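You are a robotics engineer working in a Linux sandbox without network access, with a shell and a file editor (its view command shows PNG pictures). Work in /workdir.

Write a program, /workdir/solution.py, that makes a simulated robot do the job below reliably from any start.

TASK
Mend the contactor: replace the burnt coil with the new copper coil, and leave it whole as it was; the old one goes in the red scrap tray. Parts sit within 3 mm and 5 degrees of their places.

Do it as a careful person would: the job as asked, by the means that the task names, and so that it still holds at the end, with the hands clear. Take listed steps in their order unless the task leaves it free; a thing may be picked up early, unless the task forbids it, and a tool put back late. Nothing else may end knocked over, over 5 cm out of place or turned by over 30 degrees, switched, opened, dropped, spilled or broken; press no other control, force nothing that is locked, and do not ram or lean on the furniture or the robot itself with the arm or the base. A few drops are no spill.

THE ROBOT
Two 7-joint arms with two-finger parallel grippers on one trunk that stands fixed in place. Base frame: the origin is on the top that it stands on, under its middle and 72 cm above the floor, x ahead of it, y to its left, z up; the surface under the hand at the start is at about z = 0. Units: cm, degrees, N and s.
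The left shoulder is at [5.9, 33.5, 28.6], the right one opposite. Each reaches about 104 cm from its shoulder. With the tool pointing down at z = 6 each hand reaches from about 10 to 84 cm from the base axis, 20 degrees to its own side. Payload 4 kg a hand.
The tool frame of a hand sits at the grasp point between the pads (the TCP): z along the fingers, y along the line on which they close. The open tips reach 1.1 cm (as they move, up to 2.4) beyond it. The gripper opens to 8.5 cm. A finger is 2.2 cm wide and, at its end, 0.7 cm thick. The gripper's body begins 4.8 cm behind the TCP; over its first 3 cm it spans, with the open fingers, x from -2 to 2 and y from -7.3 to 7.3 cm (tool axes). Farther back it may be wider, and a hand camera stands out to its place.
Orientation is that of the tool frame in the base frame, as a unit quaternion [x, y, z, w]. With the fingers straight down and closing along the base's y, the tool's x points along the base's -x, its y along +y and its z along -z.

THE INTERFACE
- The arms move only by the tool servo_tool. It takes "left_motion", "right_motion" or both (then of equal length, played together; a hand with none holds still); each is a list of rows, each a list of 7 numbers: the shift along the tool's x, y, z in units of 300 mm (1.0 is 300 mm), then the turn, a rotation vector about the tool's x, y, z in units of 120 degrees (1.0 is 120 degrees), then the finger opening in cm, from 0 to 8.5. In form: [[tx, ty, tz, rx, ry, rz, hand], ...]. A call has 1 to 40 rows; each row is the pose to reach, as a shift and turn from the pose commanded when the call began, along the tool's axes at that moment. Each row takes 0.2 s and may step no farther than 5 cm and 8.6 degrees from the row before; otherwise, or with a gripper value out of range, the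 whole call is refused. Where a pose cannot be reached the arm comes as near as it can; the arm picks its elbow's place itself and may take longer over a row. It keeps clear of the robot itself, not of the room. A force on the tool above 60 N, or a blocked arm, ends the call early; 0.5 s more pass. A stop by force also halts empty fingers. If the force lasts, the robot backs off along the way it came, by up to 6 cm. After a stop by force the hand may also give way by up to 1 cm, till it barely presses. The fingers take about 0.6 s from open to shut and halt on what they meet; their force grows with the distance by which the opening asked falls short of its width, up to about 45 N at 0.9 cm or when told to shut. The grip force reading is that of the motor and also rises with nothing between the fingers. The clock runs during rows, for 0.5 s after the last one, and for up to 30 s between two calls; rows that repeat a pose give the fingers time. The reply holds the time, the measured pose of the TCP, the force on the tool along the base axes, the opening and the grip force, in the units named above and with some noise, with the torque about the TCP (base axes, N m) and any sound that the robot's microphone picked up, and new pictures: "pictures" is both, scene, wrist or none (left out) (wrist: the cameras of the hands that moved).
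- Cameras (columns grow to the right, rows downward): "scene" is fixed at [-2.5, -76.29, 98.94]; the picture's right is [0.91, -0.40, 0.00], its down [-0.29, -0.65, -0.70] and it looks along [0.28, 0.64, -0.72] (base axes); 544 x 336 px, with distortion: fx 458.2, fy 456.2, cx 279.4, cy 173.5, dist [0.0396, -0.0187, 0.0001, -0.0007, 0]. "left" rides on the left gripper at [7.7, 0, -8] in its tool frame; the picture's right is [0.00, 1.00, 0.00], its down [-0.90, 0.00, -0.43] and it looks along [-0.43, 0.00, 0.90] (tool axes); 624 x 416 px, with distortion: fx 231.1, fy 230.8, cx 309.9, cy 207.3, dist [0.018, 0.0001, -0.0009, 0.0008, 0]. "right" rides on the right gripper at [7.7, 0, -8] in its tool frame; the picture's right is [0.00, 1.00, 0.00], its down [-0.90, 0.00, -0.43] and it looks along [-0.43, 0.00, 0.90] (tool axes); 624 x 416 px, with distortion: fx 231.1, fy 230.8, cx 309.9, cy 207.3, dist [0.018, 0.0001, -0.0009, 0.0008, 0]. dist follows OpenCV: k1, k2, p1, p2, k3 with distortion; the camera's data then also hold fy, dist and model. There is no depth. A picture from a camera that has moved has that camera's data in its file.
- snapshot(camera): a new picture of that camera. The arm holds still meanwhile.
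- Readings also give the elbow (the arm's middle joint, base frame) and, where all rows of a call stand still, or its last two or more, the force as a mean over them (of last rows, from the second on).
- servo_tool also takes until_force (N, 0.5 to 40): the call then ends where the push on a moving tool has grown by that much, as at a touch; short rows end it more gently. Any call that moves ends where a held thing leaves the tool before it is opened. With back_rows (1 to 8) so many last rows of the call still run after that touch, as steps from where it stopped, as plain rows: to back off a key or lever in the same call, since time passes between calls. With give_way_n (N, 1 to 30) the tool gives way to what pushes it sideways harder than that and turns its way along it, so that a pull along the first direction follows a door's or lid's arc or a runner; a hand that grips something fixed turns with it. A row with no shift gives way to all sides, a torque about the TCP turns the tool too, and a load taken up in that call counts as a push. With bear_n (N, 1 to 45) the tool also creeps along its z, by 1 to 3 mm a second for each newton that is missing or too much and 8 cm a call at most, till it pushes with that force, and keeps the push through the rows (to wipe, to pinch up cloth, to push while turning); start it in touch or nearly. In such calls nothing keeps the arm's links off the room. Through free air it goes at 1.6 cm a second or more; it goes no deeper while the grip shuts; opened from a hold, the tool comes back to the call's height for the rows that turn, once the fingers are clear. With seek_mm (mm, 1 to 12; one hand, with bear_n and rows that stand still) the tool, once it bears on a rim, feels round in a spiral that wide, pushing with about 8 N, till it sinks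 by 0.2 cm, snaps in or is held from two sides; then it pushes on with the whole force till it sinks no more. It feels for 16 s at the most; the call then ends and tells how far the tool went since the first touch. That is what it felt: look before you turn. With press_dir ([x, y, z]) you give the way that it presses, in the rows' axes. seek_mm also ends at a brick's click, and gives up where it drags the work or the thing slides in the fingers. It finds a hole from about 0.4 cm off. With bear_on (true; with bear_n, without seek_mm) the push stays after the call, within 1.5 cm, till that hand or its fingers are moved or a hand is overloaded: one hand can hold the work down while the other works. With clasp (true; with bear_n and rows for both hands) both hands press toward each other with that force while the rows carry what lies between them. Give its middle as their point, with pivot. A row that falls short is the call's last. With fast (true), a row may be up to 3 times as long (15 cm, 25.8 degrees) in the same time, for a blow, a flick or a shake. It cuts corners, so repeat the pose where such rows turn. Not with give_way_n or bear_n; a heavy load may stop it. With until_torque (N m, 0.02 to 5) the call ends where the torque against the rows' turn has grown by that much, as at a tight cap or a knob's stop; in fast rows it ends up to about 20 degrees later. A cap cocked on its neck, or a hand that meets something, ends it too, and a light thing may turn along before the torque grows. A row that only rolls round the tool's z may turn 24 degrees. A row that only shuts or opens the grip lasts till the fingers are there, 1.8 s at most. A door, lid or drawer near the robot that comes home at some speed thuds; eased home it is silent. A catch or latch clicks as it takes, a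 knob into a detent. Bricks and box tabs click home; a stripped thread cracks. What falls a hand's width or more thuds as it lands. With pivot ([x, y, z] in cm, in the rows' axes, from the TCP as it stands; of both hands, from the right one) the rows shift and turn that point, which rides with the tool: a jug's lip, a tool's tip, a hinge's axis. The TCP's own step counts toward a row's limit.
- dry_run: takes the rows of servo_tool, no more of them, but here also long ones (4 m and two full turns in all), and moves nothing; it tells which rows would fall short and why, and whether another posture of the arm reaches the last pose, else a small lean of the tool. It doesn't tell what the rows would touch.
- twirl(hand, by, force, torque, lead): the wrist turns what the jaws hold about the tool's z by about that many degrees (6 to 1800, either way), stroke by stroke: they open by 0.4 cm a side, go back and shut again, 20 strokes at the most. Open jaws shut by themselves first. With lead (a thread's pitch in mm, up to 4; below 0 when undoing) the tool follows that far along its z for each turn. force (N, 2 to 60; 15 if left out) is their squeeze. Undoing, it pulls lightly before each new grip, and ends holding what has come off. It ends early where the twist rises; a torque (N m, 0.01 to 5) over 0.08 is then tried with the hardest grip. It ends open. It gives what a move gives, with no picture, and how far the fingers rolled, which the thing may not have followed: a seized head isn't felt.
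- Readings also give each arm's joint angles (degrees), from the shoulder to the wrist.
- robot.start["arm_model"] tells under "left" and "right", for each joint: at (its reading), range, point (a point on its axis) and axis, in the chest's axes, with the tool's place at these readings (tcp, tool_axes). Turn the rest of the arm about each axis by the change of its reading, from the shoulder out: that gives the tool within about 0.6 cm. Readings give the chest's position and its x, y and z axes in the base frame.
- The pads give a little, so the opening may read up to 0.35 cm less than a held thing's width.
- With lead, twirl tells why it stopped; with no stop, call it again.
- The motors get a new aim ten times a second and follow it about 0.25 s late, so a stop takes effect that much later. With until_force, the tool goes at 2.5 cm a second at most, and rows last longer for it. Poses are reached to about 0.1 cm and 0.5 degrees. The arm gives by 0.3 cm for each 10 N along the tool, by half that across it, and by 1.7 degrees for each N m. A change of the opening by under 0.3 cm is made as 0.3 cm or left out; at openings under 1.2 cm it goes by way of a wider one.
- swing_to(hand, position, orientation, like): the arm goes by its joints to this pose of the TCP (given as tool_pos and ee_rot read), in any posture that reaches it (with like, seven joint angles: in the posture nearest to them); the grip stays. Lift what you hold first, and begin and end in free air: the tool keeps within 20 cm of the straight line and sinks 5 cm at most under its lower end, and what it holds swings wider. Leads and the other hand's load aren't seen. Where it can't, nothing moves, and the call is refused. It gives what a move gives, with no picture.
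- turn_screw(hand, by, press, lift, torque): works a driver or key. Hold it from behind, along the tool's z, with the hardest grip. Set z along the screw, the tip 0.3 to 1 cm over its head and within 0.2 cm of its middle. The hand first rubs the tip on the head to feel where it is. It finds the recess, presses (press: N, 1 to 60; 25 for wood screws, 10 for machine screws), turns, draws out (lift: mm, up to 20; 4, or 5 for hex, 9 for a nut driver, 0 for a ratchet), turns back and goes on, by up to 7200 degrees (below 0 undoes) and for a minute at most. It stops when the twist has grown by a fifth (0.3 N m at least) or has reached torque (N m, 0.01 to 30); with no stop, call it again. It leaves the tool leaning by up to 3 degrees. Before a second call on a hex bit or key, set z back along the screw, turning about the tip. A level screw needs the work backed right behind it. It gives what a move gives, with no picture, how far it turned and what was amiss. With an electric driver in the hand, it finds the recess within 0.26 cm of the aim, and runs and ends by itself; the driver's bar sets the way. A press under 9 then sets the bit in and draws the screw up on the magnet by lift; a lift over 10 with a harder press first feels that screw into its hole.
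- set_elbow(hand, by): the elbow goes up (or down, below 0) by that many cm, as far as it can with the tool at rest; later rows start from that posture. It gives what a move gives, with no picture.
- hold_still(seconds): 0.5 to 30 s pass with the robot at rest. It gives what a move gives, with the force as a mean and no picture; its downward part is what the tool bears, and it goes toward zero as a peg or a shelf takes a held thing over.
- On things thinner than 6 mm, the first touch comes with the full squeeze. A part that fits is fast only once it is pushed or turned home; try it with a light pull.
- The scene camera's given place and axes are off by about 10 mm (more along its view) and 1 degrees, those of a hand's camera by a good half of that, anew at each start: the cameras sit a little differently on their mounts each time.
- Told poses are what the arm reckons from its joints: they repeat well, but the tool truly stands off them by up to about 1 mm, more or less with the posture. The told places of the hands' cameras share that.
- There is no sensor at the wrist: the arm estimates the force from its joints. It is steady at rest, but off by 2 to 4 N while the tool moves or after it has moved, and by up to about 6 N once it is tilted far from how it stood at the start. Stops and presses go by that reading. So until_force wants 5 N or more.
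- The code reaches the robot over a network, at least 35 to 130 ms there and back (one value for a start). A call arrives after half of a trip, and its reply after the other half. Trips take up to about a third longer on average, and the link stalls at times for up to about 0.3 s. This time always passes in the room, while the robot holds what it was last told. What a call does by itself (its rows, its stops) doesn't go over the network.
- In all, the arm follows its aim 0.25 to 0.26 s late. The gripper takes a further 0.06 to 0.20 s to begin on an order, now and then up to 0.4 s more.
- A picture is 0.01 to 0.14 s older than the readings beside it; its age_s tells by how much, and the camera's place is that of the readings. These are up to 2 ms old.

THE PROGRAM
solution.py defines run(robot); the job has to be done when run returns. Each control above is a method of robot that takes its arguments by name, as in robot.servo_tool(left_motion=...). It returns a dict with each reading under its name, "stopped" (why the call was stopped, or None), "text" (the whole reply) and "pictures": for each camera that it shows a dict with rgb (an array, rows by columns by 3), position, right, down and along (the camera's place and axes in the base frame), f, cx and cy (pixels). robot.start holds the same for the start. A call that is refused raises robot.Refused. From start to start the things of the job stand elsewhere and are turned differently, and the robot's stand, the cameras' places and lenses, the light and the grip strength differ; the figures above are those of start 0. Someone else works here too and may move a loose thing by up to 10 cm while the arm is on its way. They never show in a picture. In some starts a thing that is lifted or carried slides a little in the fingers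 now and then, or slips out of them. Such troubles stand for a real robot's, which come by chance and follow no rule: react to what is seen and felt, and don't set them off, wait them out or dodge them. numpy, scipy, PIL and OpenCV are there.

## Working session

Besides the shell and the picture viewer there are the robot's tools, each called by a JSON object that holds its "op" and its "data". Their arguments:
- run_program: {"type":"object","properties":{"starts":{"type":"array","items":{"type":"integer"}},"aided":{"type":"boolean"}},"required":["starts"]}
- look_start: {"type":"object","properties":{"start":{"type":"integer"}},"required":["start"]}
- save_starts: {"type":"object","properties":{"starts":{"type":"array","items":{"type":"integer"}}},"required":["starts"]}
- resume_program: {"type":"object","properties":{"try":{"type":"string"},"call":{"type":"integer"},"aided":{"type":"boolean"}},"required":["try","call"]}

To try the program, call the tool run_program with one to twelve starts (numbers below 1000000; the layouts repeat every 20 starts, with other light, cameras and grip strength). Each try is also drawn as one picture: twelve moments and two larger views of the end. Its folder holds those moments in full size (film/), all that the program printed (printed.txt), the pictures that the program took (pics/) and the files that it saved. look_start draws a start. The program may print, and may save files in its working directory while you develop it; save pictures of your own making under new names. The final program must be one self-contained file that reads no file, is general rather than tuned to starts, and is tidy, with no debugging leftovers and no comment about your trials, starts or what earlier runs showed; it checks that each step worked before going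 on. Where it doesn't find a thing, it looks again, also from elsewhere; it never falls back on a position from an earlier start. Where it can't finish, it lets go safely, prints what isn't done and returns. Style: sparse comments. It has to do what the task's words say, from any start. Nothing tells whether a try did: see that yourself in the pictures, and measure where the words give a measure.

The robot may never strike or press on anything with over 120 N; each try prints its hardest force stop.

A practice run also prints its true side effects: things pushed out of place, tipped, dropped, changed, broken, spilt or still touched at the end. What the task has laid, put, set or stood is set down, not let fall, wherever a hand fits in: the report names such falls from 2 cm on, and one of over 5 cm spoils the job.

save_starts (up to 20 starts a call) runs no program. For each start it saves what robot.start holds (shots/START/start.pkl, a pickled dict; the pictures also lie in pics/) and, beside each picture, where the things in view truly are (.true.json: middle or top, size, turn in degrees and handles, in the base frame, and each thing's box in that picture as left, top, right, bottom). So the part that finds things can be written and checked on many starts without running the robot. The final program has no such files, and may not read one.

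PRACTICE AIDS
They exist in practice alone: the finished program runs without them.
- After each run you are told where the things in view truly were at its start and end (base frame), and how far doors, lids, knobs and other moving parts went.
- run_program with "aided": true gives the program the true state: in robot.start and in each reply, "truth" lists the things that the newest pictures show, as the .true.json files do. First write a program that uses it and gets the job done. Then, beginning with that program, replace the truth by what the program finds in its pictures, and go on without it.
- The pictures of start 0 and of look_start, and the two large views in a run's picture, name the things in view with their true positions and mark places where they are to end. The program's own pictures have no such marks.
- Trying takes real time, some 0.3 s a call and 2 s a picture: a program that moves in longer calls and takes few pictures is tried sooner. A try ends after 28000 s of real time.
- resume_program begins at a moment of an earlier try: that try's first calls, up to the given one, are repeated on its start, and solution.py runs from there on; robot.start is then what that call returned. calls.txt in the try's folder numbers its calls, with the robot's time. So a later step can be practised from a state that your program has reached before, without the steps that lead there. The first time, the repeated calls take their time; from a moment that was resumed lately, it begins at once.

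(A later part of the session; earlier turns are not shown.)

```bash
cd /workdir && ls . src dev runs v | head -150 && cat src/00_head.py src/30_kin.py src/40_arm.py
```

```text
.:
dev
pics
runs
shots
solution.py
src
start0
v

dev:
a1.py
a2.py
e1.py
e2.py
e3.py
e4.py
kin.py
lg.py
lib0.py
mont.py
t_kin.py

runs:
002_start1
003_start0
004_start0
005_start0
006_start0
007_start13
007_start2
007_start6
008_start13
008_start2
008_start6

src:
00_head.py
30_kin.py
40_arm.py

v:
a.png
b.png
m_left0.png
m_left1.png
m_right0.png
m_right1.png
m_scene0.png
m_scene1.png
"""Replace a contactor's burnt coil. Lengths in cm, angles in degrees, forces in N."""
import itertools

import cv2
import numpy as np
from scipy.optimize import least_squares
from scipy.spatial.transform import Rotation

UP = np.array([0.0, 0.0, 1.0])
DOWN = np.diag([-1.0, 1.0, -1.0])


class Trouble(Exception):
    """A step that cannot be finished."""


class Dropped(Exception):
    """The held part has left the fingers."""


def turn(axis, degrees):
    return Rotation.from_euler(axis, degrees, degrees=True).as_matrix()


def from_vector(radians):
    return Rotation.from_rotvec(radians).as_matrix()


def to_vector(matrix):
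    return Rotation.from_matrix(matrix).as_rotvec()


def angle_of(matrix):
    return np.degrees(np.linalg.norm(to_vector(matrix)))


def unit(v):
    return v / np.maximum(np.linalg.norm(v, axis=-1, keepdims=True), 1e-9)


class Pose:
    def __init__(self, p=(0, 0, 0), R=None):
        self.p = np.array(p, float)
        self.R = np.eye(3) if R is None else np.array(R, float)

    def __matmul__(self, other):
        return Pose(self.p + self.R @ other.p, self.R @ other.R)

    def __add__(self, shift):
        return Pose(self.p + shift, self.R)

    def __call__(self, points):
        return np.asarray(points) @ self.R.T + self.p

    def inverse(self):
        return Pose(-self.R.T @ self.p, self.R.T)

    def at_height(self, z):
        return Pose([self.p[0], self.p[1], z], self.R)


def pointing_down(p, yaw=0.0, pitch=0.0):
    return Pose(p, turn('z', yaw) @ DOWN @ turn('y', pitch))


# ---------------------------------------------------------------- arm postures

ELBOW_HEIGHT = 50.0
SHELF_UNDERSIDE = 67.5
USUAL_POSTURE = np.array([-10.0, 55.0, -80.0, 110.0, 55.0, 75.0, 60.0])


class Kinematics:
    """The joint model of one arm, used to keep its elbow out and below the wall shelf."""

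    def __init__(self, start, side):
        model = start['arm_model'][side]
        chest = Pose(start['chest position'], np.array(start['chest axes']).T)
        self.outward = 1 if side == 'left' else -1
        self.at = np.array(model['at'])
        self.points = chest(model['point'])
        self.axes = unit(np.array(model['axis']) @ chest.R.T)
        self.tool = chest @ Pose(model['tcp'], np.array(model['tool_axes']).T)
        self.limits = np.array(model['range']).T + [[3], [-3]]
        self.shoulder = self.points[1]
        self.upper, self.fore, self.hand = np.linalg.norm(
            np.diff([*self.points[1::2], self.tool.p], axis=0), axis=1)

    def forward(self, joints):
        """Tool positions, tool axes, elbows and wrists for rows of joint angles."""
        turns = np.radians(np.atleast_2d(joints) - self.at)
        R, t, places = np.tile(np.eye(3), (len(turns), 1, 1)), np.zeros((len(turns), 3)), []
        for point, axis, angle in zip(self.points, self.axes, turns.T):
            places.append(R @ point + t)
            R = R @ from_vector(angle[:, None] * axis)
            t = places[-1] - R @ point
        return R @ self.tool.p + t, R @ self.tool.R, places[3], places[5]

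    def pose(self, joints):
        p, R, _, _ = self.forward(joints)
        return Pose(p[0], R[0])

    def elbow_for(self, pose, swivel=None):
        reach = pose.p - self.hand * pose.R[:, 2] - self.shoulder
        length = min(np.linalg.norm(reach), self.upper + self.fore - 0.1)
        along = unit(reach)
        run = (self.upper ** 2 - self.fore ** 2 + length ** 2) / (2 * length)
        centre, radius = self.shoulder + run * along, np.sqrt(max(self.upper ** 2 - run ** 2, 1))
        up = unit(UP - along[2] * along)
        if swivel is None:
            swivel = np.arccos(np.clip((ELBOW_HEIGHT - centre[2]) / (radius * up[2]), -0.3, 0.9))
        side = self.outward * np.cross(up, along)
        return centre + radius * (np.cos(swivel) * up + np.sin(swivel) * side)

    def solve(self, pose, seed=USUAL_POSTURE, swivel=None):
        """Joint angles for a tool pose, or None where it is out of reach."""
        elbow = self.elbow_for(pose, swivel)

        def errors(joints):
            p, R, elbows, _ = self.forward(joints)
            return np.hstack([p - pose.p, 30 * to_vector(R @ pose.R.T), 0.05 * (elbows - elbow)])

        def slopes(joints):
            rows = errors(joints + np.vstack([np.zeros(7), 1e-3 * np.eye(7)]))
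            return (rows[1:] - rows[0]).T / 1e-3

        low, high = self.limits.copy()
        low[6], high[6] = -540, 540
        joints = least_squares(lambda q: errors(q)[0], np.clip(seed, low + 1, high - 1), slopes,
                               bounds=(low, high), max_nfev=40, ftol=1e-4).x
        joints[6] = (joints[6] + 180) % 360 - 180
        left = errors(joints)[0]
        if np.linalg.norm(left[:6]) > 0.15 or abs(joints[6]) > self.limits[1, 6]:
            return None
        return joints

    def posture(self, pose):
        joints = self.solve(pose)
        if joints is None:
            return None
        elbow = self.forward(joints)[2][0]
        return joints if 38 < elbow[2] < ELBOW_HEIGHT + 5 else None

    def way_out(self, joints, goal):
        """Postures that lead from any posture to the usual one at goal, never nearer to the shelf."""
        edges = np.arange(25.0, 45.0, 2.5)[:, None]

        def room(places):
            return np.hypot(np.maximum(edges - places[:, 0], 0),
                            np.maximum(SHELF_UNDERSIDE - places[:, 2], 0))

        (tcp0,), (R0,), elbow0, wrist0 = self.forward(joints)

        def cost(a, b):
            share = np.linspace(0, 1, 25)[:, None]
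            tcp, R, elbow, wrist = self.forward(a + share * (b - a))
            stray = np.linalg.norm(tcp - tcp[0] - share * (tcp[-1] - tcp[0]), axis=1)
            faults = [3 * (np.minimum(room(elbow0), 10) - room(elbow)),
                      3 * (np.minimum(room(wrist0), 9) - room(wrist)),
                      min(tcp[0, 2], tcp[-1, 2]) - 3 - tcp[:, 2],
                      tcp[:, 0] - max(tcp0[0], 36) - 0.5,
                      min(self.outward * tcp0[1], 20) - self.outward * tcp[:, 1],
                      min(self.outward * elbow0[0, 1], 10) - self.outward * elbow[:, 1],
                      18 - np.linalg.norm((tcp - self.shoulder)[:, :2], axis=1),
                      45 - elbow[:, 2], stray - 12, 20 * (R[:, 2, 2] + 0.85)]
            return sum(np.maximum(f, 0).max() ** 2 for f in faults) + 0.003 * np.abs(b - a).max()

        def stations(share):
            pose = Pose(tcp0 + share * (goal.p - tcp0), R0)
            found = [self.solve(pose, seed, swivel) for swivel in np.radians(np.arange(-75, 76, 15))
                     for seed in ([joints, USUAL_POSTURE] if swivel > 0 else [joints])]
            return [q for q in found if q is not None]

        best = [(0.0, [np.array(joints)])]
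        for layer in (stations(0), stations(0.2), stations(0.5), stations(1), [self.posture(goal)]):
            longer = [min(((total + cost(way[-1], q) + 0.05, way + [q]) for total, way in best),
                          key=lambda item: item[0]) for q in layer]
            best += longer
        return best[-1][1][1:]


# ---------------------------------------------------------------- moving an arm

class Arm:
    def __init__(self, robot, side):
        self.robot, self.side = robot, side
        self.joints = Kinematics(robot.start, side)
        self.outward = self.joints.outward
        self.reply = robot.start
        self.aim = self.pose
        self.opening = 8.5
        self.holding = False
        self.parked = False

    def reading(self, name):
        return self.reply[f'{self.side}_{name}']

    @property
    def pose(self):
        return Pose(self.reading('tool_pos'), Rotation.from_quat(self.reading('ee_rot')).as_matrix())

    @property
    def gap(self):
        return self.reading('finger_gap')

    @property
    def push(self):
        return self.reading('contact_force')[2]

    def _take(self, reply, aim):
        self.reply, self.parked = reply, False
        self.aim = self.pose if reply['stopped'] else aim
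        return reply['stopped']

    def move(self, goal=None, opening=None, step=2.0, hold=1, **options):
        """A straight move; tells why it was stopped, if it was."""
        goal = goal or self.aim
        if opening is not None:
            self.opening = opening
        way = self.aim.inverse() @ goal
        spin = np.degrees(to_vector(way.R))
        count = int(max(1, np.ceil(np.linalg.norm(way.p) / step), np.ceil(np.linalg.norm(spin) / 6)))
        count = min(count, 40 - hold)
        rows = [[*map(float, np.r_[way.p / 30, spin / 120] * min(k + 1, count) / count), float(self.opening)]
                for k in range(count + hold)]
        return self._take(self.robot.servo_tool(**{f'{self.side}_motion': rows}, **options), goal)

    def swing(self, goal, posture):
        reply = self.robot.swing_to(hand=self.side, position=goal.p.tolist(), like=posture.tolist(),
                                    orientation=Rotation.from_matrix(goal.R).as_quat().tolist())
        return self._take(reply, goal)

    def angles(self, pose):
        yaw, pitch, roll = Rotation.from_matrix(pose.R @ DOWN).as_euler('ZYX', degrees=True)
        return np.array([self.outward * ((self.outward * yaw + 100) % 360 - 100), pitch, roll])

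    def route(self, start, goal):
        """Poses and postures along the straight way, near enough for the swings between them."""
        a, b = self.angles(start), self.angles(goal)
        stops = []
        for share in np.linspace(0, 1, 2 + int(np.linalg.norm(goal.p - start.p) / 4 + np.abs(b - a).max() / 30)):
            R = Rotation.from_euler('ZYX', a + share * (b - a), degrees=True).as_matrix() @ DOWN
            pose = Pose(start.p + share * (goal.p - start.p), R)
            posture = self.joints.posture(pose)
            if posture is not None:
                stops.append((pose, posture))
        if posture is None:
            return None
        route, now = [], np.array(self.reading('joint angles'))
        while stops:
            k = max(i for i, (_, q) in enumerate(stops) if i == 0 or self.straight(now, q))
            route.append(stops[k])
            now, stops = stops[k][1], stops[k + 1:]
        return route

    def straight(self, a, b):
        share = np.linspace(0, 1, 9)[:, None]
        tcp, R, elbow, _ = self.joints.forward(a + share * (b - a))
        stray = tcp - tcp[0] - share * (tcp[-1] - tcp[0])
        lean = R[:, :, 2] - unit(R[0, :, 2] + share * (R[-1, :, 2] - R[0, :, 2]))
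        return (np.abs(stray).max() < 1.5 and stray[:, 2].min() > -0.4 and np.abs(lean).max() < 0.1
                and elbow[:, 2].max() < max(elbow[0, 2], ELBOW_HEIGHT + 5) + 0.5)

    def travel(self, goal):
        route = self.route(self.aim, goal)
        if route is None:
            raise Trouble(f'the {self.side} hand cannot reach {goal.p.round(1)}')
        for pose, posture in route:
            stopped = self.swing(pose, posture)
            if stopped:
                raise Trouble(stopped)

    def unfold(self):
        goal = pointing_down([27, 38 * self.outward, 22])
        for posture in self.joints.way_out(np.array(self.reading('joint angles')), goal):
            stopped = self.swing(self.joints.pose(posture), posture)
            if stopped:
                raise Trouble(stopped)

    def park(self):
        if self.parked:
            return
        if self.aim.p[2] < 17:
            self.move(self.aim.at_height(17), step=3)
        if self.outward * self.aim.p[1] < 36:
            self.travel(pointing_down([28, 38 * self.outward, 22]))
        self.travel(pointing_down([21, 57 * self.outward, 22], 45 * self.outward))
        self.parked = True
```

```bash
cd /workdir && cat dev/a2.py dev/mont.py dev/lg.py; cat shots/0/pics/000_scene.true.json
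```

```text
import pickle
np.set_printoptions(suppress=True,precision=2,linewidth=200)
KNOWN={}; N=[0]
_take=Arm._take
def take(s,reply,aim):
    r=_take(s,reply,aim); p=s.pose
    ex=[l for l in reply['text'].split('\n') if not l.startswith(('left','right','chest','clock','stops so'))]
    print('t=%.1f'%reply['clock'],s.side,'p',p.p,'err',p.p-aim.p,'rot',np.degrees(to_vector(p.R@aim.R.T)),'F',s.reading('contact_force'),'gap',s.gap,'gf',s.reading('finger_force'),'elb',s.reading('elbow'),ex or '')
    if r and 'as much as was asked' not in r:
        snap(s,'stopped'); s.robot.hold_still(seconds=1); snap(s,'stopped2'); snap(s,'stopped3','scene'); raise Trouble(r)
    return r
Arm._take=take
def snap(s,name,cam=None):
    r=s.robot.snapshot(camera=cam or s.side)
    pic=r['pictures'][cam or s.side]; N[0]+=1
    pickle.dump(dict(pic=pic,tcp=(s.pose.p,s.pose.R),truth=r.get('truth'),gap=s.gap,side=s.side),open('%02d_%s.pkl'%(N[0],name),'wb'))
    note(r,name)
def note(r,tag):
    for x in r.get('truth') or []:
        if 'centre' in x and any(k in x['name'] for k in('coil','head','spring','tray','base')):
            if KNOWN.get(x['name'])!=x: print('      TRUTH',tag,x['name'],x['centre'],x['yaw'],x['tilt'],x['foot_top_z'])
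            KNOWN[x['name']]=x
def xy(n): return np.array(KNOWN[n]['centre'][:2]+[0.])
def Z(z): return np.array([0,0,z])
PD=pointing_down
def pick(a,name,dz,yawoff,opening,shut,lo=-90,tag=''):
    for k in range(4):
        c=xy(name); yaw=(KNOWN[name]['yaw']+yawoff-lo)%180+lo if yawoff is not None else 0
        z=KNOWN[name]['foot_top_z'][0]+dz
        a.travel(PD(c+Z(max(z+6.5,12)),yaw)); a.move(opening=opening); snap(a,tag+'_over')
        if np.linalg.norm(xy(name)-c)>0.2: print('MOVED',name); continue
        a.move(PD(c+Z(z),yaw),step=1.5); snap(a,tag+'_pre')
        if np.linalg.norm(xy(name)-c)>0.2: print('MOVED LATE',name); a.move(a.aim.at_height(13)); continue
        a.move(opening=shut,hold=3); snap(a,tag+'_grip')
        return z
def inhand(a,name):
    x=KNOWN[name]; P=a.pose
    o=np.array(x['centre'])-P.p
    print('      INHAND',name,P.R.T@o,'tilt',x['tilt'],'yaw',x['yaw'])
    return o,x['foot_top_z'][0]-P.p[2]
def carry(a,name,to,zfoot,clear,opening,tag,yaw=0,release=True):
    a.move(a.aim+Z(1.6),step=0.3)
    a.move(a.aim.at_height(clear),step=1.5); snap(a,tag+'_up'); o,f=inhand(a,name)
    a.travel(PD([to[0],to[1],clear],yaw)); snap(a,tag+'_there'); o,f=inhand(a,name)
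    t=PD([to[0]-o[0],to[1]-o[1],zfoot-f],yaw)
    if release:
        a.move(t+Z(0.9 if zfoot!=3.4 else 2.6),step=1.5)
        snap(a,tag+'_low'); inhand(a,name)
        a.move(t+Z(-0.5),step=0.25,until_force=6); snap(a,tag+'_down'); inhand(a,name)
        a.move(opening=opening,hold=2)
        a.move(a.aim.at_height(max(12,a.aim.p[2]+6)),step=2); snap(a,tag+'_left')
    return t
def run(robot):
    try: job(robot)
    except Trouble as e: print('LOST',e)
def job(robot):
    note(robot.start,'start')
    L=Arm(robot,'left'); R=Arm(robot,'right')
    L.unfold(); R.unfold(); R.park()
    h=xy('contactor head')
    for a in (L,R):
        sg=a.outward
        if a is R: a.travel(PD([28,38*sg,22]))
        a.travel(PD([30,22*sg,22])); snap(a,'survey')
        a.travel(PD(h+[2,0,20])); snap(a,'cal0')
        a.travel(PD(h+[0,0,16],50*sg)); snap(a,'cal1')
        a.travel(PD(h+[0,0,16],-45*sg)); snap(a,'cal2')
        a.travel(PD(h+[-2,0,16],0,-20)); snap(a,'cal3')
        if a is L: L.park()
    pick(R,'contactor head',4.7,90,7.5,0,tag='head')
    carry(R,'contactor head',h+[3,-13,0],0.9,14,7.5,'head')
    pick(R,'return spring',3.0,None,4.6,2.6,tag='spring')
    carry(R,'return spring',h+[2,10.5,0] if np.linalg.norm(xy('new copper coil')-h-[2,10.5,0])>8 else h+[-8.5,-12,0],0.9,12,4.4,'spring')
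    pick(R,'burnt coil',3.9,90,6.0,0,tag='burnt')
    carry(R,'burnt coil',xy('red scrap tray'),1.3,13.5,6,'burnt')
    c=xy('new copper coil')
    a=L if np.linalg.norm(c+Z(36)-[5.9,33.5,28.6])>25.5 else R
    if a is L: R.park(); L.travel(PD([28,38,22]))
    pick(a,'new copper coil',3.9,90,6.2,0,lo=-60 if a is L else -120,tag='new')
    carry(a,'new copper coil',h,3.4,11,6,'new')
    if a is L: L.park(); R.travel(PD([28,-38,22]))
    pick(R,'return spring',3.0,None,4.6,2.6,tag='spring2')
    carry(R,'return spring',xy('new copper coil'),6.2,12,4.4,'spring2')
    pick(R,'contactor head',4.7,90,7.5,0,tag='head2')
    t=carry(R,'contactor head',h,4.6,14,7.5,'head2',release=False)
    R.move(t+Z(2),step=1); snap(R,'head2_low'); inhand(R,'contactor head')
    R.move(t+Z(-2.2),step=0.2,until_force=40); snap(R,'head2_down'); inhand(R,'contactor head')
    R.move(t); R.move(opening=7.5,hold=2); R.move(PD(h+Z(17))); snap(R,'end')
    R.park()
import sys,pickle,numpy as np,cv2
# mont.py out cols scale [rot] files...
out,cols,scale=sys.argv[1],int(sys.argv[2]),float(sys.argv[3]); fs=sys.argv[4:]
rot=False; crop=None
if fs[0]=='rot': rot=True; fs=fs[1:]
if fs[0].startswith('crop='): crop=[int(x) for x in fs[0][5:].split(',')]; fs=fs[1:]
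ims=[]
for f in fs:
    im=pickle.load(open(f,'rb'))['pic']['rgb'][:,:,::-1] if f.endswith('.pkl') else cv2.imread(f)
    if crop: im=im[crop[1]:crop[3],crop[0]:crop[2]]
    if rot: im=im[::-1,::-1]
    im=cv2.resize(np.ascontiguousarray(im),None,fx=scale,fy=scale,interpolation=cv2.INTER_CUBIC if scale>=1 else cv2.INTER_AREA)
    cv2.putText(im,'/'.join(f.split('/')[-2:])[-32:],(3,14),0,0.45,(0,255,255),1)
    ims.append(im)
H=max(i.shape[0] for i in ims); W=max(i.shape[1] for i in ims)
ims=[np.pad(i,((0,H-i.shape[0]),(0,W-i.shape[1]),(0,0))) for i in ims]
while len(ims)%cols: ims.append(ims[0]*0)
cv2.imwrite(out,np.vstack([np.hstack(ims[i:i+cols]) for i in range(0,len(ims),cols)]))
import sys,re
for l in open(sys.argv[1]):
    if 'TRUTH' in l or 'INHAND' in l: continue
    l=re.sub(r" gap .*? elb"," elb",l); l=re.sub(r"\s+"," ",l); l=re.sub(r"(\d\.\d)\d",r"\1",l)
    l=l.replace('hardest press of base, trunk or arm so far','HP')
    m=re.search(r"err \[(.*?)\] rot \[(.*?)\]",l)
    if m and max(abs(float(x)) for x in m[1].split())<0.3 and max(abs(float(x)) for x in m[2].split())<1: l=l.replace(m[0],'')
    l=re.sub(r"F \[.*?\]","",l)
    print(l[:190])
{"time_s": 0.0, "things": [{"name": "new copper coil", "centre": [34.7, 23.2, 2.5], "size": [4.4, 3.8, 3.2], "yaw": 24.0, "tilt": 0, "foot_top_z": [0.9, 4.1], "box": [253, 138, 271, 156]}, {"name": "contactor head", "centre": [35.3, 0.0, 8.0], "size": [5.6, 7.6, 6.8], "yaw": -90.0, "tilt": 0, "foot_top_z": [4.6, 11.4], "box": [279, 166, 314, 202]}, {"name": "red scrap tray", "top": [37.8, -25.0, 1.3], "size": [11.6, 8.6], "yaw": -90.0}, {"name": "red scrap tray", "centre": [37.8, -25.0, 2.0], "size": [13.0, 10.0, 2.2], "yaw": -90.0, "tilt": 0, "foot_top_z": [0.9, 3.1], "box": [328, 250, 379, 292]}, {"name": "contactor base",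 "centre": [35.3, 0.0, 3.3], "size": [15.0, 12.4, 4.7], "yaw": -90.0, "tilt": 0, "foot_top_z": [0.9, 5.6], "box": [265, 180, 324, 225]}, {"name": "contactor leaflet", "centre": [62.1, -0.6, 13.3], "size": [42.0, 19.3, 26.5], "yaw": -87.0, "tilt": 0, "foot_top_z": [0.0, 26.5], "box": [314, 72, 438, 238]}, {"name": "repair kit board", "centre": [35.8, 0.0, 0.5], "size": [74.0, 26.0, 0.9], "yaw": -90.0, "tilt": 0, "foot_top_z": [0.0, 0.9], "box": [212, 114, 413, 332]}, {"name": "spares board", "centre": [42.2, -25.0, 70.5], "size": [22.4, 10.6, 0.9], "yaw": -90.0, "tilt": 0, "foot_top_z": [70.0, 70.9], "box": [395, -1, 507, 35]}, {"name": "ferrules", "centre": [43.0, -32.8, 71.7], "size": [7.6, 4.6, 1.6], "yaw": 0.0, "tilt": 0, "foot_top_z": [70.9, 72.5], "box": [432, -1, 504, 21]}]}
```

```bash
cd /workdir && ls runs/008_start2 && python dev/mont.py v/a.png 3 0.8 runs/008_start2/{01,02,03,04,05,06}_*.pkl
```

```text
01_survey.pkl
02_cal0.pkl
03_cal1.pkl
04_cal2.pkl
05_cal3.pkl
06_survey.pkl
07_cal0.pkl
08_cal1.pkl
09_cal2.pkl
10_cal3.pkl
11_head_over.pkl
12_head_pre.pkl
13_head_grip.pkl
14_head_up.pkl
15_head_there.pkl
16_head_low.pkl
17_head_down.pkl
18_head_left.pkl
19_spring_over.pkl
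20_spring_pre.pkl
21_spring_grip.pkl
22_spring_up.pkl
23_spring_there.pkl
24_spring_low.pkl
25_spring_down.pkl
26_spring_left.pkl
27_burnt_over.pkl
28_burnt_pre.pkl
29_burnt_grip.pkl
30_burnt_up.pkl
31_burnt_there.pkl
32_burnt_low.pkl
33_burnt_down.pkl
34_burnt_left.pkl
35_new_over.pkl
36_new_pre.pkl
37_new_grip.pkl
38_new_up.pkl
39_new_there.pkl
40_new_low.pkl
41_new_down.pkl
42_new_left.pkl
43_spring2_over.pkl
44_spring2_pre.pkl
45_spring2_grip.pkl
46_spring2_up.pkl
47_spring2_there.pkl
48_spring2_low.pkl
49_spring2_down.pkl
50_spring2_left.pkl
51_head2_over.pkl
52_head2_pre.pkl
53_head2_grip.pkl
54_head2_up.pkl
55_head2_there.pkl
56_head2_low.pkl
57_head2_down.pkl
58_end.pkl
calls.txt
film
film.png
pics
printed.txt
solution.py
```

View /workdir/v/a.png

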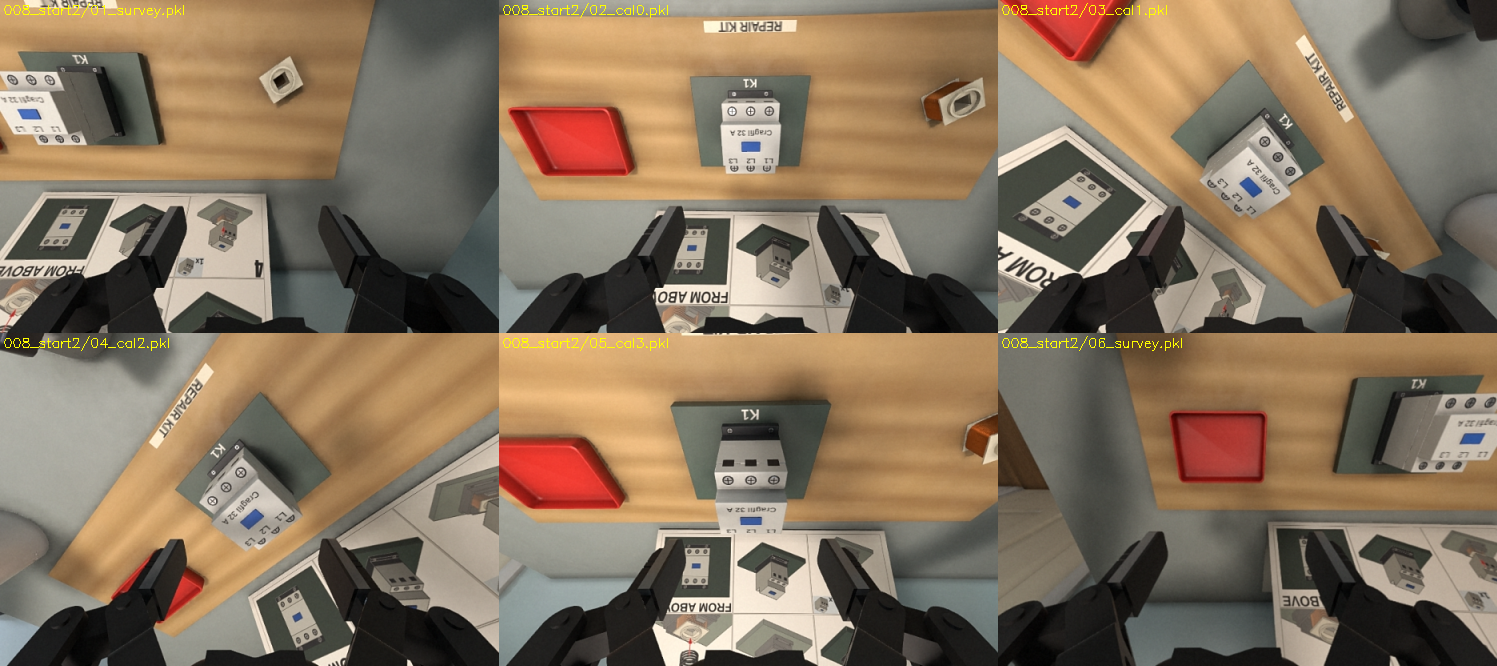

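```bash
cd /workdir && python - <<'E'
s=open('dev/a2.py').read()
s=s.replace("KNOWN={}; N=[0]","""KNOWN={}; N=[0]
import builtins
def print(*a):
    t=' '.join(map(str,a)); open('log.txt','a').write(t+'\\n')
    if any(k in t for k in('LOST','MOVED','REFUSED')): builtins.print(t[:300])""")
s=s.replace("    except Trouble as e: print('LOST',e)","    except Trouble as e: print('LOST',e)\n    except robot.Refused as e: print('REFUSED',e)")
open('dev/a2.py','w').write(s)
E
cat src/00_head.py src/30_kin.py src/40_arm.py dev/a2.py > solution.py; df -h /workdir | tail -1; du -sh runs/008_start2
```

```text
/dev/vda        252G  1.9G   80G   3% /
69M	runs/008_start2
```

{"op": "run_program", "data": {"starts": [0,1,3,4,5,7,8,9,10,11,12,14], "aided": true}}

```text
start 0: the program ran to its end; ended at 228 s after 170 calls; force stops 0; side effects: none; picture: runs/009_start0/film.png
truly, at the start (base frame, cm): new copper coil middle [34.7, 23.2, 2.5], turned 24.0 degrees; contactor head middle [35.3, 0.0, 8.0], turned -90.0 degrees; red scrap tray top [37.8, -25.0, 1.3], turned -90.0 degrees; red scrap tray middle [37.8, -25.0, 2.0], turned -90.0 degrees; contactor base middle [35.3, 0.0, 3.3], turned -90.0 degrees; contactor leaflet middle [62.1, -0.6, 13.3], turned -87.0 degrees; repair kit board middle [35.8, 0.0, 0.5], turned -90.0 degrees; spares board middle [42.2, -25.0, 70.5], turned -90.0 degrees; ferrules middle [43.0, -32.8, 71.7], turned 0.0 degrees
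truly, at the end (base frame, cm): new copper coil middle [35.2, 0.9, 6.3], turned -90.0 degrees; return spring middle [35.5, 4.2, 3.6], turned 113.0 degrees; contactor head middle [35.3, 0.4, 9.6], turned -90.0 degrees; burnt coil middle [37.8, -25.0, 2.9], turned -90.0 degrees; red scrap tray top [37.8, -25.0, 1.3], turned -90.0 degrees; red scrap tray middle [37.8, -25.0, 2.0], turned -90.0 degrees

start 1: the program ran to its end; ended at 248 s after 179 calls; force stops 0; side effects: none; picture: runs/009_start1/film.png
truly, at the start (base frame, cm): new copper coil middle [27.4, 18.3, 2.5], turned -145.0 degrees; contactor head middle [35.3, 5.0, 8.0], turned -90.0 degrees; red scrap tray top [37.8, -20.0, 1.3], turned -90.0 degrees; contactor leaflet middle [62.3, 9.9, 13.3], turned -88.0 degrees; red scrap tray middle [37.8, -20.0, 2.0], turned -90.0 degrees; contactor base middle [35.3, 5.0, 3.3], turned -90.0 degrees; repair kit board middle [35.8, 5.0, 0.5], turned -90.0 degrees
truly, at the end (base frame, cm): new copper coil middle [35.3, 5.0, 5.0], turned -90.0 degrees; return spring middle [35.3, 5.0, 7.2], turned -88.0 degrees; contactor head middle [35.3, 5.0, 8.0], turned -90.0 degrees; burnt coil middle [37.8, -20.0, 2.9], turned -90.0 degrees; red scrap tray top [37.8, -20.0, 1.3], turned -90.0 degrees
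MOVED LATE return spring

start 3: the program ran to its end; ended at 247 s after 173 calls; force stops 0; side effects: none; picture: runs/009_start3/film.png
truly, at the start (base frame, cm): new copper coil middle [27.2, 18.5, 2.5], turned -50.0 degrees; contactor head middle [30.3, 5.0, 8.0], turned -90.0 degrees; red scrap tray top [32.8, -20.0, 1.3], turned -90.0 degrees; contactor leaflet middle [57.3, -2.4, 13.3], turned -90.0 degrees; red scrap tray middle [32.8, -20.0, 2.0], turned -90.0 degrees; contactor base middle [30.3, 5.0, 3.3], turned -90.0 degrees; repair kit board middle [30.8, 5.0, 0.5], turned -90.0 degrees; blue strap link middle [50.0, 23.5, 71.5], turned -90.0 degrees
truly, at the end (base frame, cm): new copper coil middle [30.3, 4.9, 5.0], turned -90.0 degrees; return spring middle [30.3, 4.9, 7.2], turned -90.0 degrees; contactor head middle [30.3, 5.0, 8.0], turned -90.0 degrees; burnt coil middle [32.8, -20.0, 2.9], turned -90.0 degrees; red scrap tray top [32.8, -20.0, 1.3], turned -90.0 degrees; red scrap tray middle [32.8, -20.0, 2.0], turned -90.0 degrees

start 4: the program ran to its end; ended at 233 s after 171 calls; force stops 0; side effects: none; picture: runs/009_start4/film.png
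truly, at the start (base frame, cm): new copper coil middle [29.6, 17.5, 2.5], turned -7.0 degrees; contactor head middle [30.3, 5.0, 8.0], turned -90.0 degrees; red scrap tray top [32.8, -20.0, 1.3], turned -90.0 degrees; contactor leaflet middle [56.6, 2.2, 13.3], turned -93.0 degrees; red scrap tray middle [32.8, -20.0, 2.0], turned -90.0 degrees; contactor base middle [30.3, 5.0, 3.3], turned -90.0 degrees; repair kit board middle [30.8, 5.0, 0.5], turned -90.0 degrees
truly, at the end (base frame, cm): new copper coil middle [30.3, 4.9, 5.0], turned -90.0 degrees; return spring middle [30.3, 4.9, 7.2], turned -75.0 degrees; contactor head middle [30.2, 4.9, 8.5], turned -90.0 degrees; burnt coil middle [32.8, -19.9, 2.9], turned -90.0 degrees; red scrap tray top [32.8, -20.0, 1.3], turned -90.0 degrees; red scrap tray middle [32.8, -20.0, 2.0], turned -90.0 degrees

start 5: the program ran to its end; ended at 255 s after 176 calls; force stops 0; side effects: none; picture: runs/009_start5/film.png
truly, at the start (base frame, cm): new copper coil middle [35.0, 25.0, 2.5], turned -61.0 degrees; contactor head middle [35.3, 10.0, 8.0], turned -90.0 degrees; red scrap tray top [37.8, -15.0, 1.3], turned -90.0 degrees; red scrap tray middle [37.8, -15.0, 2.0], turned -90.0 degrees; contactor leaflet middle [60.6, 4.1, 13.3], turned -90.0 degrees; contactor base middle [35.3, 10.0, 3.3], turned -90.0 degrees; repair kit board middle [35.8, 10.0, 0.5], turned -90.0 degrees; spares board middle [42.2, -15.0, 70.5], turned -90.0 degrees; fuses middle [43.0, -15.0, 71.7], turned 0.0 degrees; links middle [43.0, -7.2, 71.7], turned 0.0 degrees
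truly, at the end (base frame, cm): new copper coil middle [35.3, 9.9, 5.0], turned -90.0 degrees; return spring middle [35.3, 9.9, 7.2], turned -75.0 degrees; contactor head middle [35.3, 9.9, 8.0], turned -90.0 degrees; burnt coil middle [37.9, -15.0, 2.9], turned -90.0 degrees; red scrap tray top [37.8, -15.0, 1.3], turned -90.0 degrees
MOVED LATE return spring

start 7: the program ran to its end; ended at 139 s after 93 calls; force stops 0; side effects: none; picture: runs/009_start7/film.png
truly, at the start (base frame, cm): new copper coil middle [30.4, 30.9, 2.5], turned 139.0 degrees; contactor head middle [30.3, 10.0, 8.0], turned -90.0 degrees; red scrap tray top [32.8, -15.0, 1.3], turned -90.0 degrees; contactor leaflet middle [55.9, 0.0, 13.3], turned -90.0 degrees; red scrap tray middle [32.8, -15.0, 2.0], turned -90.0 degrees; contactor base middle [30.3, 10.0, 3.3], turned -90.0 degrees; repair kit board middle [30.8, 10.0, 0.5], turned -90.0 degrees
truly, at the end (base frame, cm): new copper coil middle [30.4, 30.9, 2.5], turned 139.0 degrees; return spring middle [32.3, 20.6, 1.9], turned -90.0 degrees; contactor head middle [33.3, -3.0, 4.3], turned -90.0 degrees; burnt coil middle [30.1, 10.9, 6.4], turned -90.0 degrees; red scrap tray top [32.8, -15.0, 1.3], turned -90.0 degrees; contactor base middle [30.2, 9.8, 3.3], turned -90.0 degrees; repair kit board middle [30.8, 10.0, 0.5], turned -90.0 degrees; contactor leaflet middle [55.9, 0.0, 13.3], turned -90.0 degrees; red scrap tray middle [32.8, -15.0, 2.0], turned -90.0 degrees
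LOST stopped in row 5 (right hand): the held thing left the tool; the commanded pose is now the measured one

start 8: the program ran to its end; ended at 246 s after 171 calls; force stops 0; side effects: none; picture: runs/009_start8/film.png
truly, at the start (base frame, cm): new copper coil middle [37.1, 22.9, 2.5], turned -165.0 degrees; contactor head middle [30.3, 0.0, 8.0], turned -90.0 degrees; red scrap tray top [32.8, -25.0, 1.3], turned -90.0 degrees; contactor leaflet middle [55.9, -10.5, 13.3], turned -89.0 degrees; red scrap tray middle [32.8, -25.0, 2.0], turned -90.0 degrees; contactor base middle [30.3, 0.0, 3.3], turned -90.0 degrees; repair kit board middle [30.8, 0.0, 0.5], turned -90.0 degrees
truly, at the end (base frame, cm): new copper coil middle [30.2, -0.1, 5.0], turned 90.0 degrees; return spring middle [30.2, -0.1, 7.2], turned -90.0 degrees; contactor head middle [30.2, -0.1, 8.5], turned -90.0 degrees; burnt coil middle [32.8, -25.0, 2.9], turned -90.0 degrees; red scrap tray top [32.8, -25.0, 1.3], turned -90.0 degrees; red scrap tray middle [32.8, -25.0, 2.0], turned -90.0 degrees

start 9: the program ran to its end; ended at 263 s after 175 calls; force stops 0; side effects: none; picture: runs/009_start9/film.png
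truly, at the start (base frame, cm): new copper coil middle [30.1, 30.2, 2.5], turned -23.0 degrees; contactor head middle [30.3, 5.0, 8.0], turned -90.0 degrees; red scrap tray top [32.8, -20.0, 1.3], turned -90.0 degrees; contactor leaflet middle [56.8, -1.0, 13.3], turned -94.0 degrees; red scrap tray middle [32.8, -20.0, 2.0], turned -90.0 degrees; contactor base middle [30.3, 5.0, 3.3], turned -90.0 degrees; repair kit board middle [30.8, 5.0, 0.5], turned -90.0 degrees; blue strap link middle [50.0, 23.5, 71.5], turned -90.0 degrees
truly, at the end (base frame, cm): new copper coil middle [30.4, 5.0, 5.0], turned -90.0 degrees; return spring middle [30.4, 5.0, 7.2], turned -92.0 degrees; contactor head middle [30.3, 5.0, 8.0], turned -90.0 degrees; burnt coil middle [32.9, -20.0, 2.9], turned -90.0 degrees; red scrap tray top [32.8, -20.0, 1.3], turned -90.0 degrees; red scrap tray middle [32.8, -20.0, 2.0], turned -90.0 degrees

start 10: the program ran to its end; ended at 269 s after 187 calls; force stops 0; side effects: none; picture: runs/009_start10/film.png
truly, at the start (base frame, cm): new copper coil middle [43.8, 40.4, 2.5], turned 15.0 degrees; contactor head middle [35.3, 15.0, 8.0], turned -90.0 degrees; red scrap tray top [37.8, -10.0, 1.3], turned -90.0 degrees; contactor base middle [35.3, 15.0, 3.3], turned -90.0 degrees; red scrap tray middle [37.8, -10.0, 2.0], turned -90.0 degrees; repair kit board middle [35.8, 15.0, 0.5], turned -90.0 degrees; contactor leaflet middle [61.3, 18.7, 13.3], turned -91.0 degrees
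truly, at the end (base frame, cm): new copper coil middle [35.3, 15.9, 6.3], turned -90.0 degrees; return spring middle [36.0, 19.2, 3.6], turned 36.0 degrees; contactor head middle [35.3, 15.4, 9.5], turned -90.0 degrees; burnt coil middle [37.8, -10.0, 2.9], turned -90.0 degrees; red scrap tray top [37.8, -10.0, 1.3], turned -90.0 degrees

start 11: the program ran to its end; ended at 272 s after 185 calls; force stops 0; side effects: none; picture: runs/009_start11/film.png
truly, at the start (base frame, cm): new copper coil middle [30.6, 35.0, 2.5], turned 131.0 degrees; contactor head middle [35.3, 15.0, 8.0], turned -90.0 degrees; red scrap tray top [37.8, -10.0, 1.3], turned -90.0 degrees; red scrap tray middle [37.8, -10.0, 2.0], turned -90.0 degrees; contactor base middle [35.3, 15.0, 3.3], turned -90.0 degrees; repair kit board middle [35.8, 15.0, 0.5], turned -90.0 degrees; contactor leaflet middle [62.2, 11.6, 13.3], turned -93.0 degrees
truly, at the end (base frame, cm): new copper coil middle [35.3, 15.0, 5.0], turned 90.0 degrees; return spring middle [35.3, 15.0, 7.2], turned -90.0 degrees; contactor head middle [35.3, 15.0, 8.0], turned -90.0 degrees; burnt coil middle [37.8, -10.1, 2.9], turned -90.0 degrees; red scrap tray top [37.8, -10.0, 1.3], turned -90.0 degrees

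start 12: the program ran to its end; ended at 222 s after 167 calls; force stops 0; side effects: none; picture: runs/009_start12/film.png
truly, at the start (base frame, cm): new copper coil middle [24.6, 32.8, 2.5], turned -66.0 degrees; contactor head middle [25.3, 15.0, 8.0], turned -90.0 degrees; red scrap tray top [27.8, -10.0, 1.3], turned -90.0 degrees; contactor leaflet middle [51.9, 16.3, 13.3], turned -93.0 degrees; red scrap tray middle [27.8, -10.0, 2.0], turned -90.0 degrees; contactor base middle [25.3, 15.0, 3.3], turned -90.0 degrees; repair kit board middle [25.8, 15.0, 0.5], turned -90.0 degrees
truly, at the end (base frame, cm): new copper coil middle [25.3, 15.0, 5.0], turned -90.0 degrees; contactor head middle [25.3, 15.0, 8.0], turned -90.0 degrees; burnt coil middle [27.9, -10.0, 2.9], turned -90.0 degrees; red scrap tray top [27.8, -10.0, 1.3], turned -90.0 degrees

start 14: the program ran to its end; ended at 210 s after 145 calls; force stops 0; side effects: none; picture: runs/009_start14/film.png
truly, at the start (base frame, cm): new copper coil middle [29.4, 22.1, 2.5], turned -62.0 degrees; contactor head middle [35.3, 10.0, 8.0], turned -90.0 degrees; red scrap tray top [37.8, -15.0, 1.3], turned -90.0 degrees; contactor leaflet middle [61.2, 10.8, 13.3], turned -87.0 degrees; red scrap tray middle [37.8, -15.0, 2.0], turned -90.0 degrees; contactor base middle [35.3, 10.0, 3.3], turned -90.0 degrees; repair kit board middle [35.8, 10.0, 0.5], turned -90.0 degrees
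truly, at the end (base frame, cm): new copper coil middle [35.2, 10.9, 6.3], turned -90.0 degrees; return spring middle [37.6, 18.7, 1.9], turned -124.0 degrees; contactor head middle [38.3, -3.0, 4.3], turned -90.0 degrees; burnt coil middle [37.8, -15.0, 2.9], turned -90.0 degrees; red scrap tray top [37.8, -15.0, 1.3], turned -90.0 degrees; contactor base middle [35.2, 9.8, 3.3], turned -90.0 degrees; repair kit board middle [35.8, 10.0, 0.5], turned -90.0 degrees; contactor leaflet middle [59.4, 4.3, 13.3], turned -87.0 degrees; red scrap tray middle [37.8, -15.0, 2.0], turned -90.0 degrees
LOST stopped in row 6 (right hand): the held thing left the tool; the commanded pose is now the measured one
```

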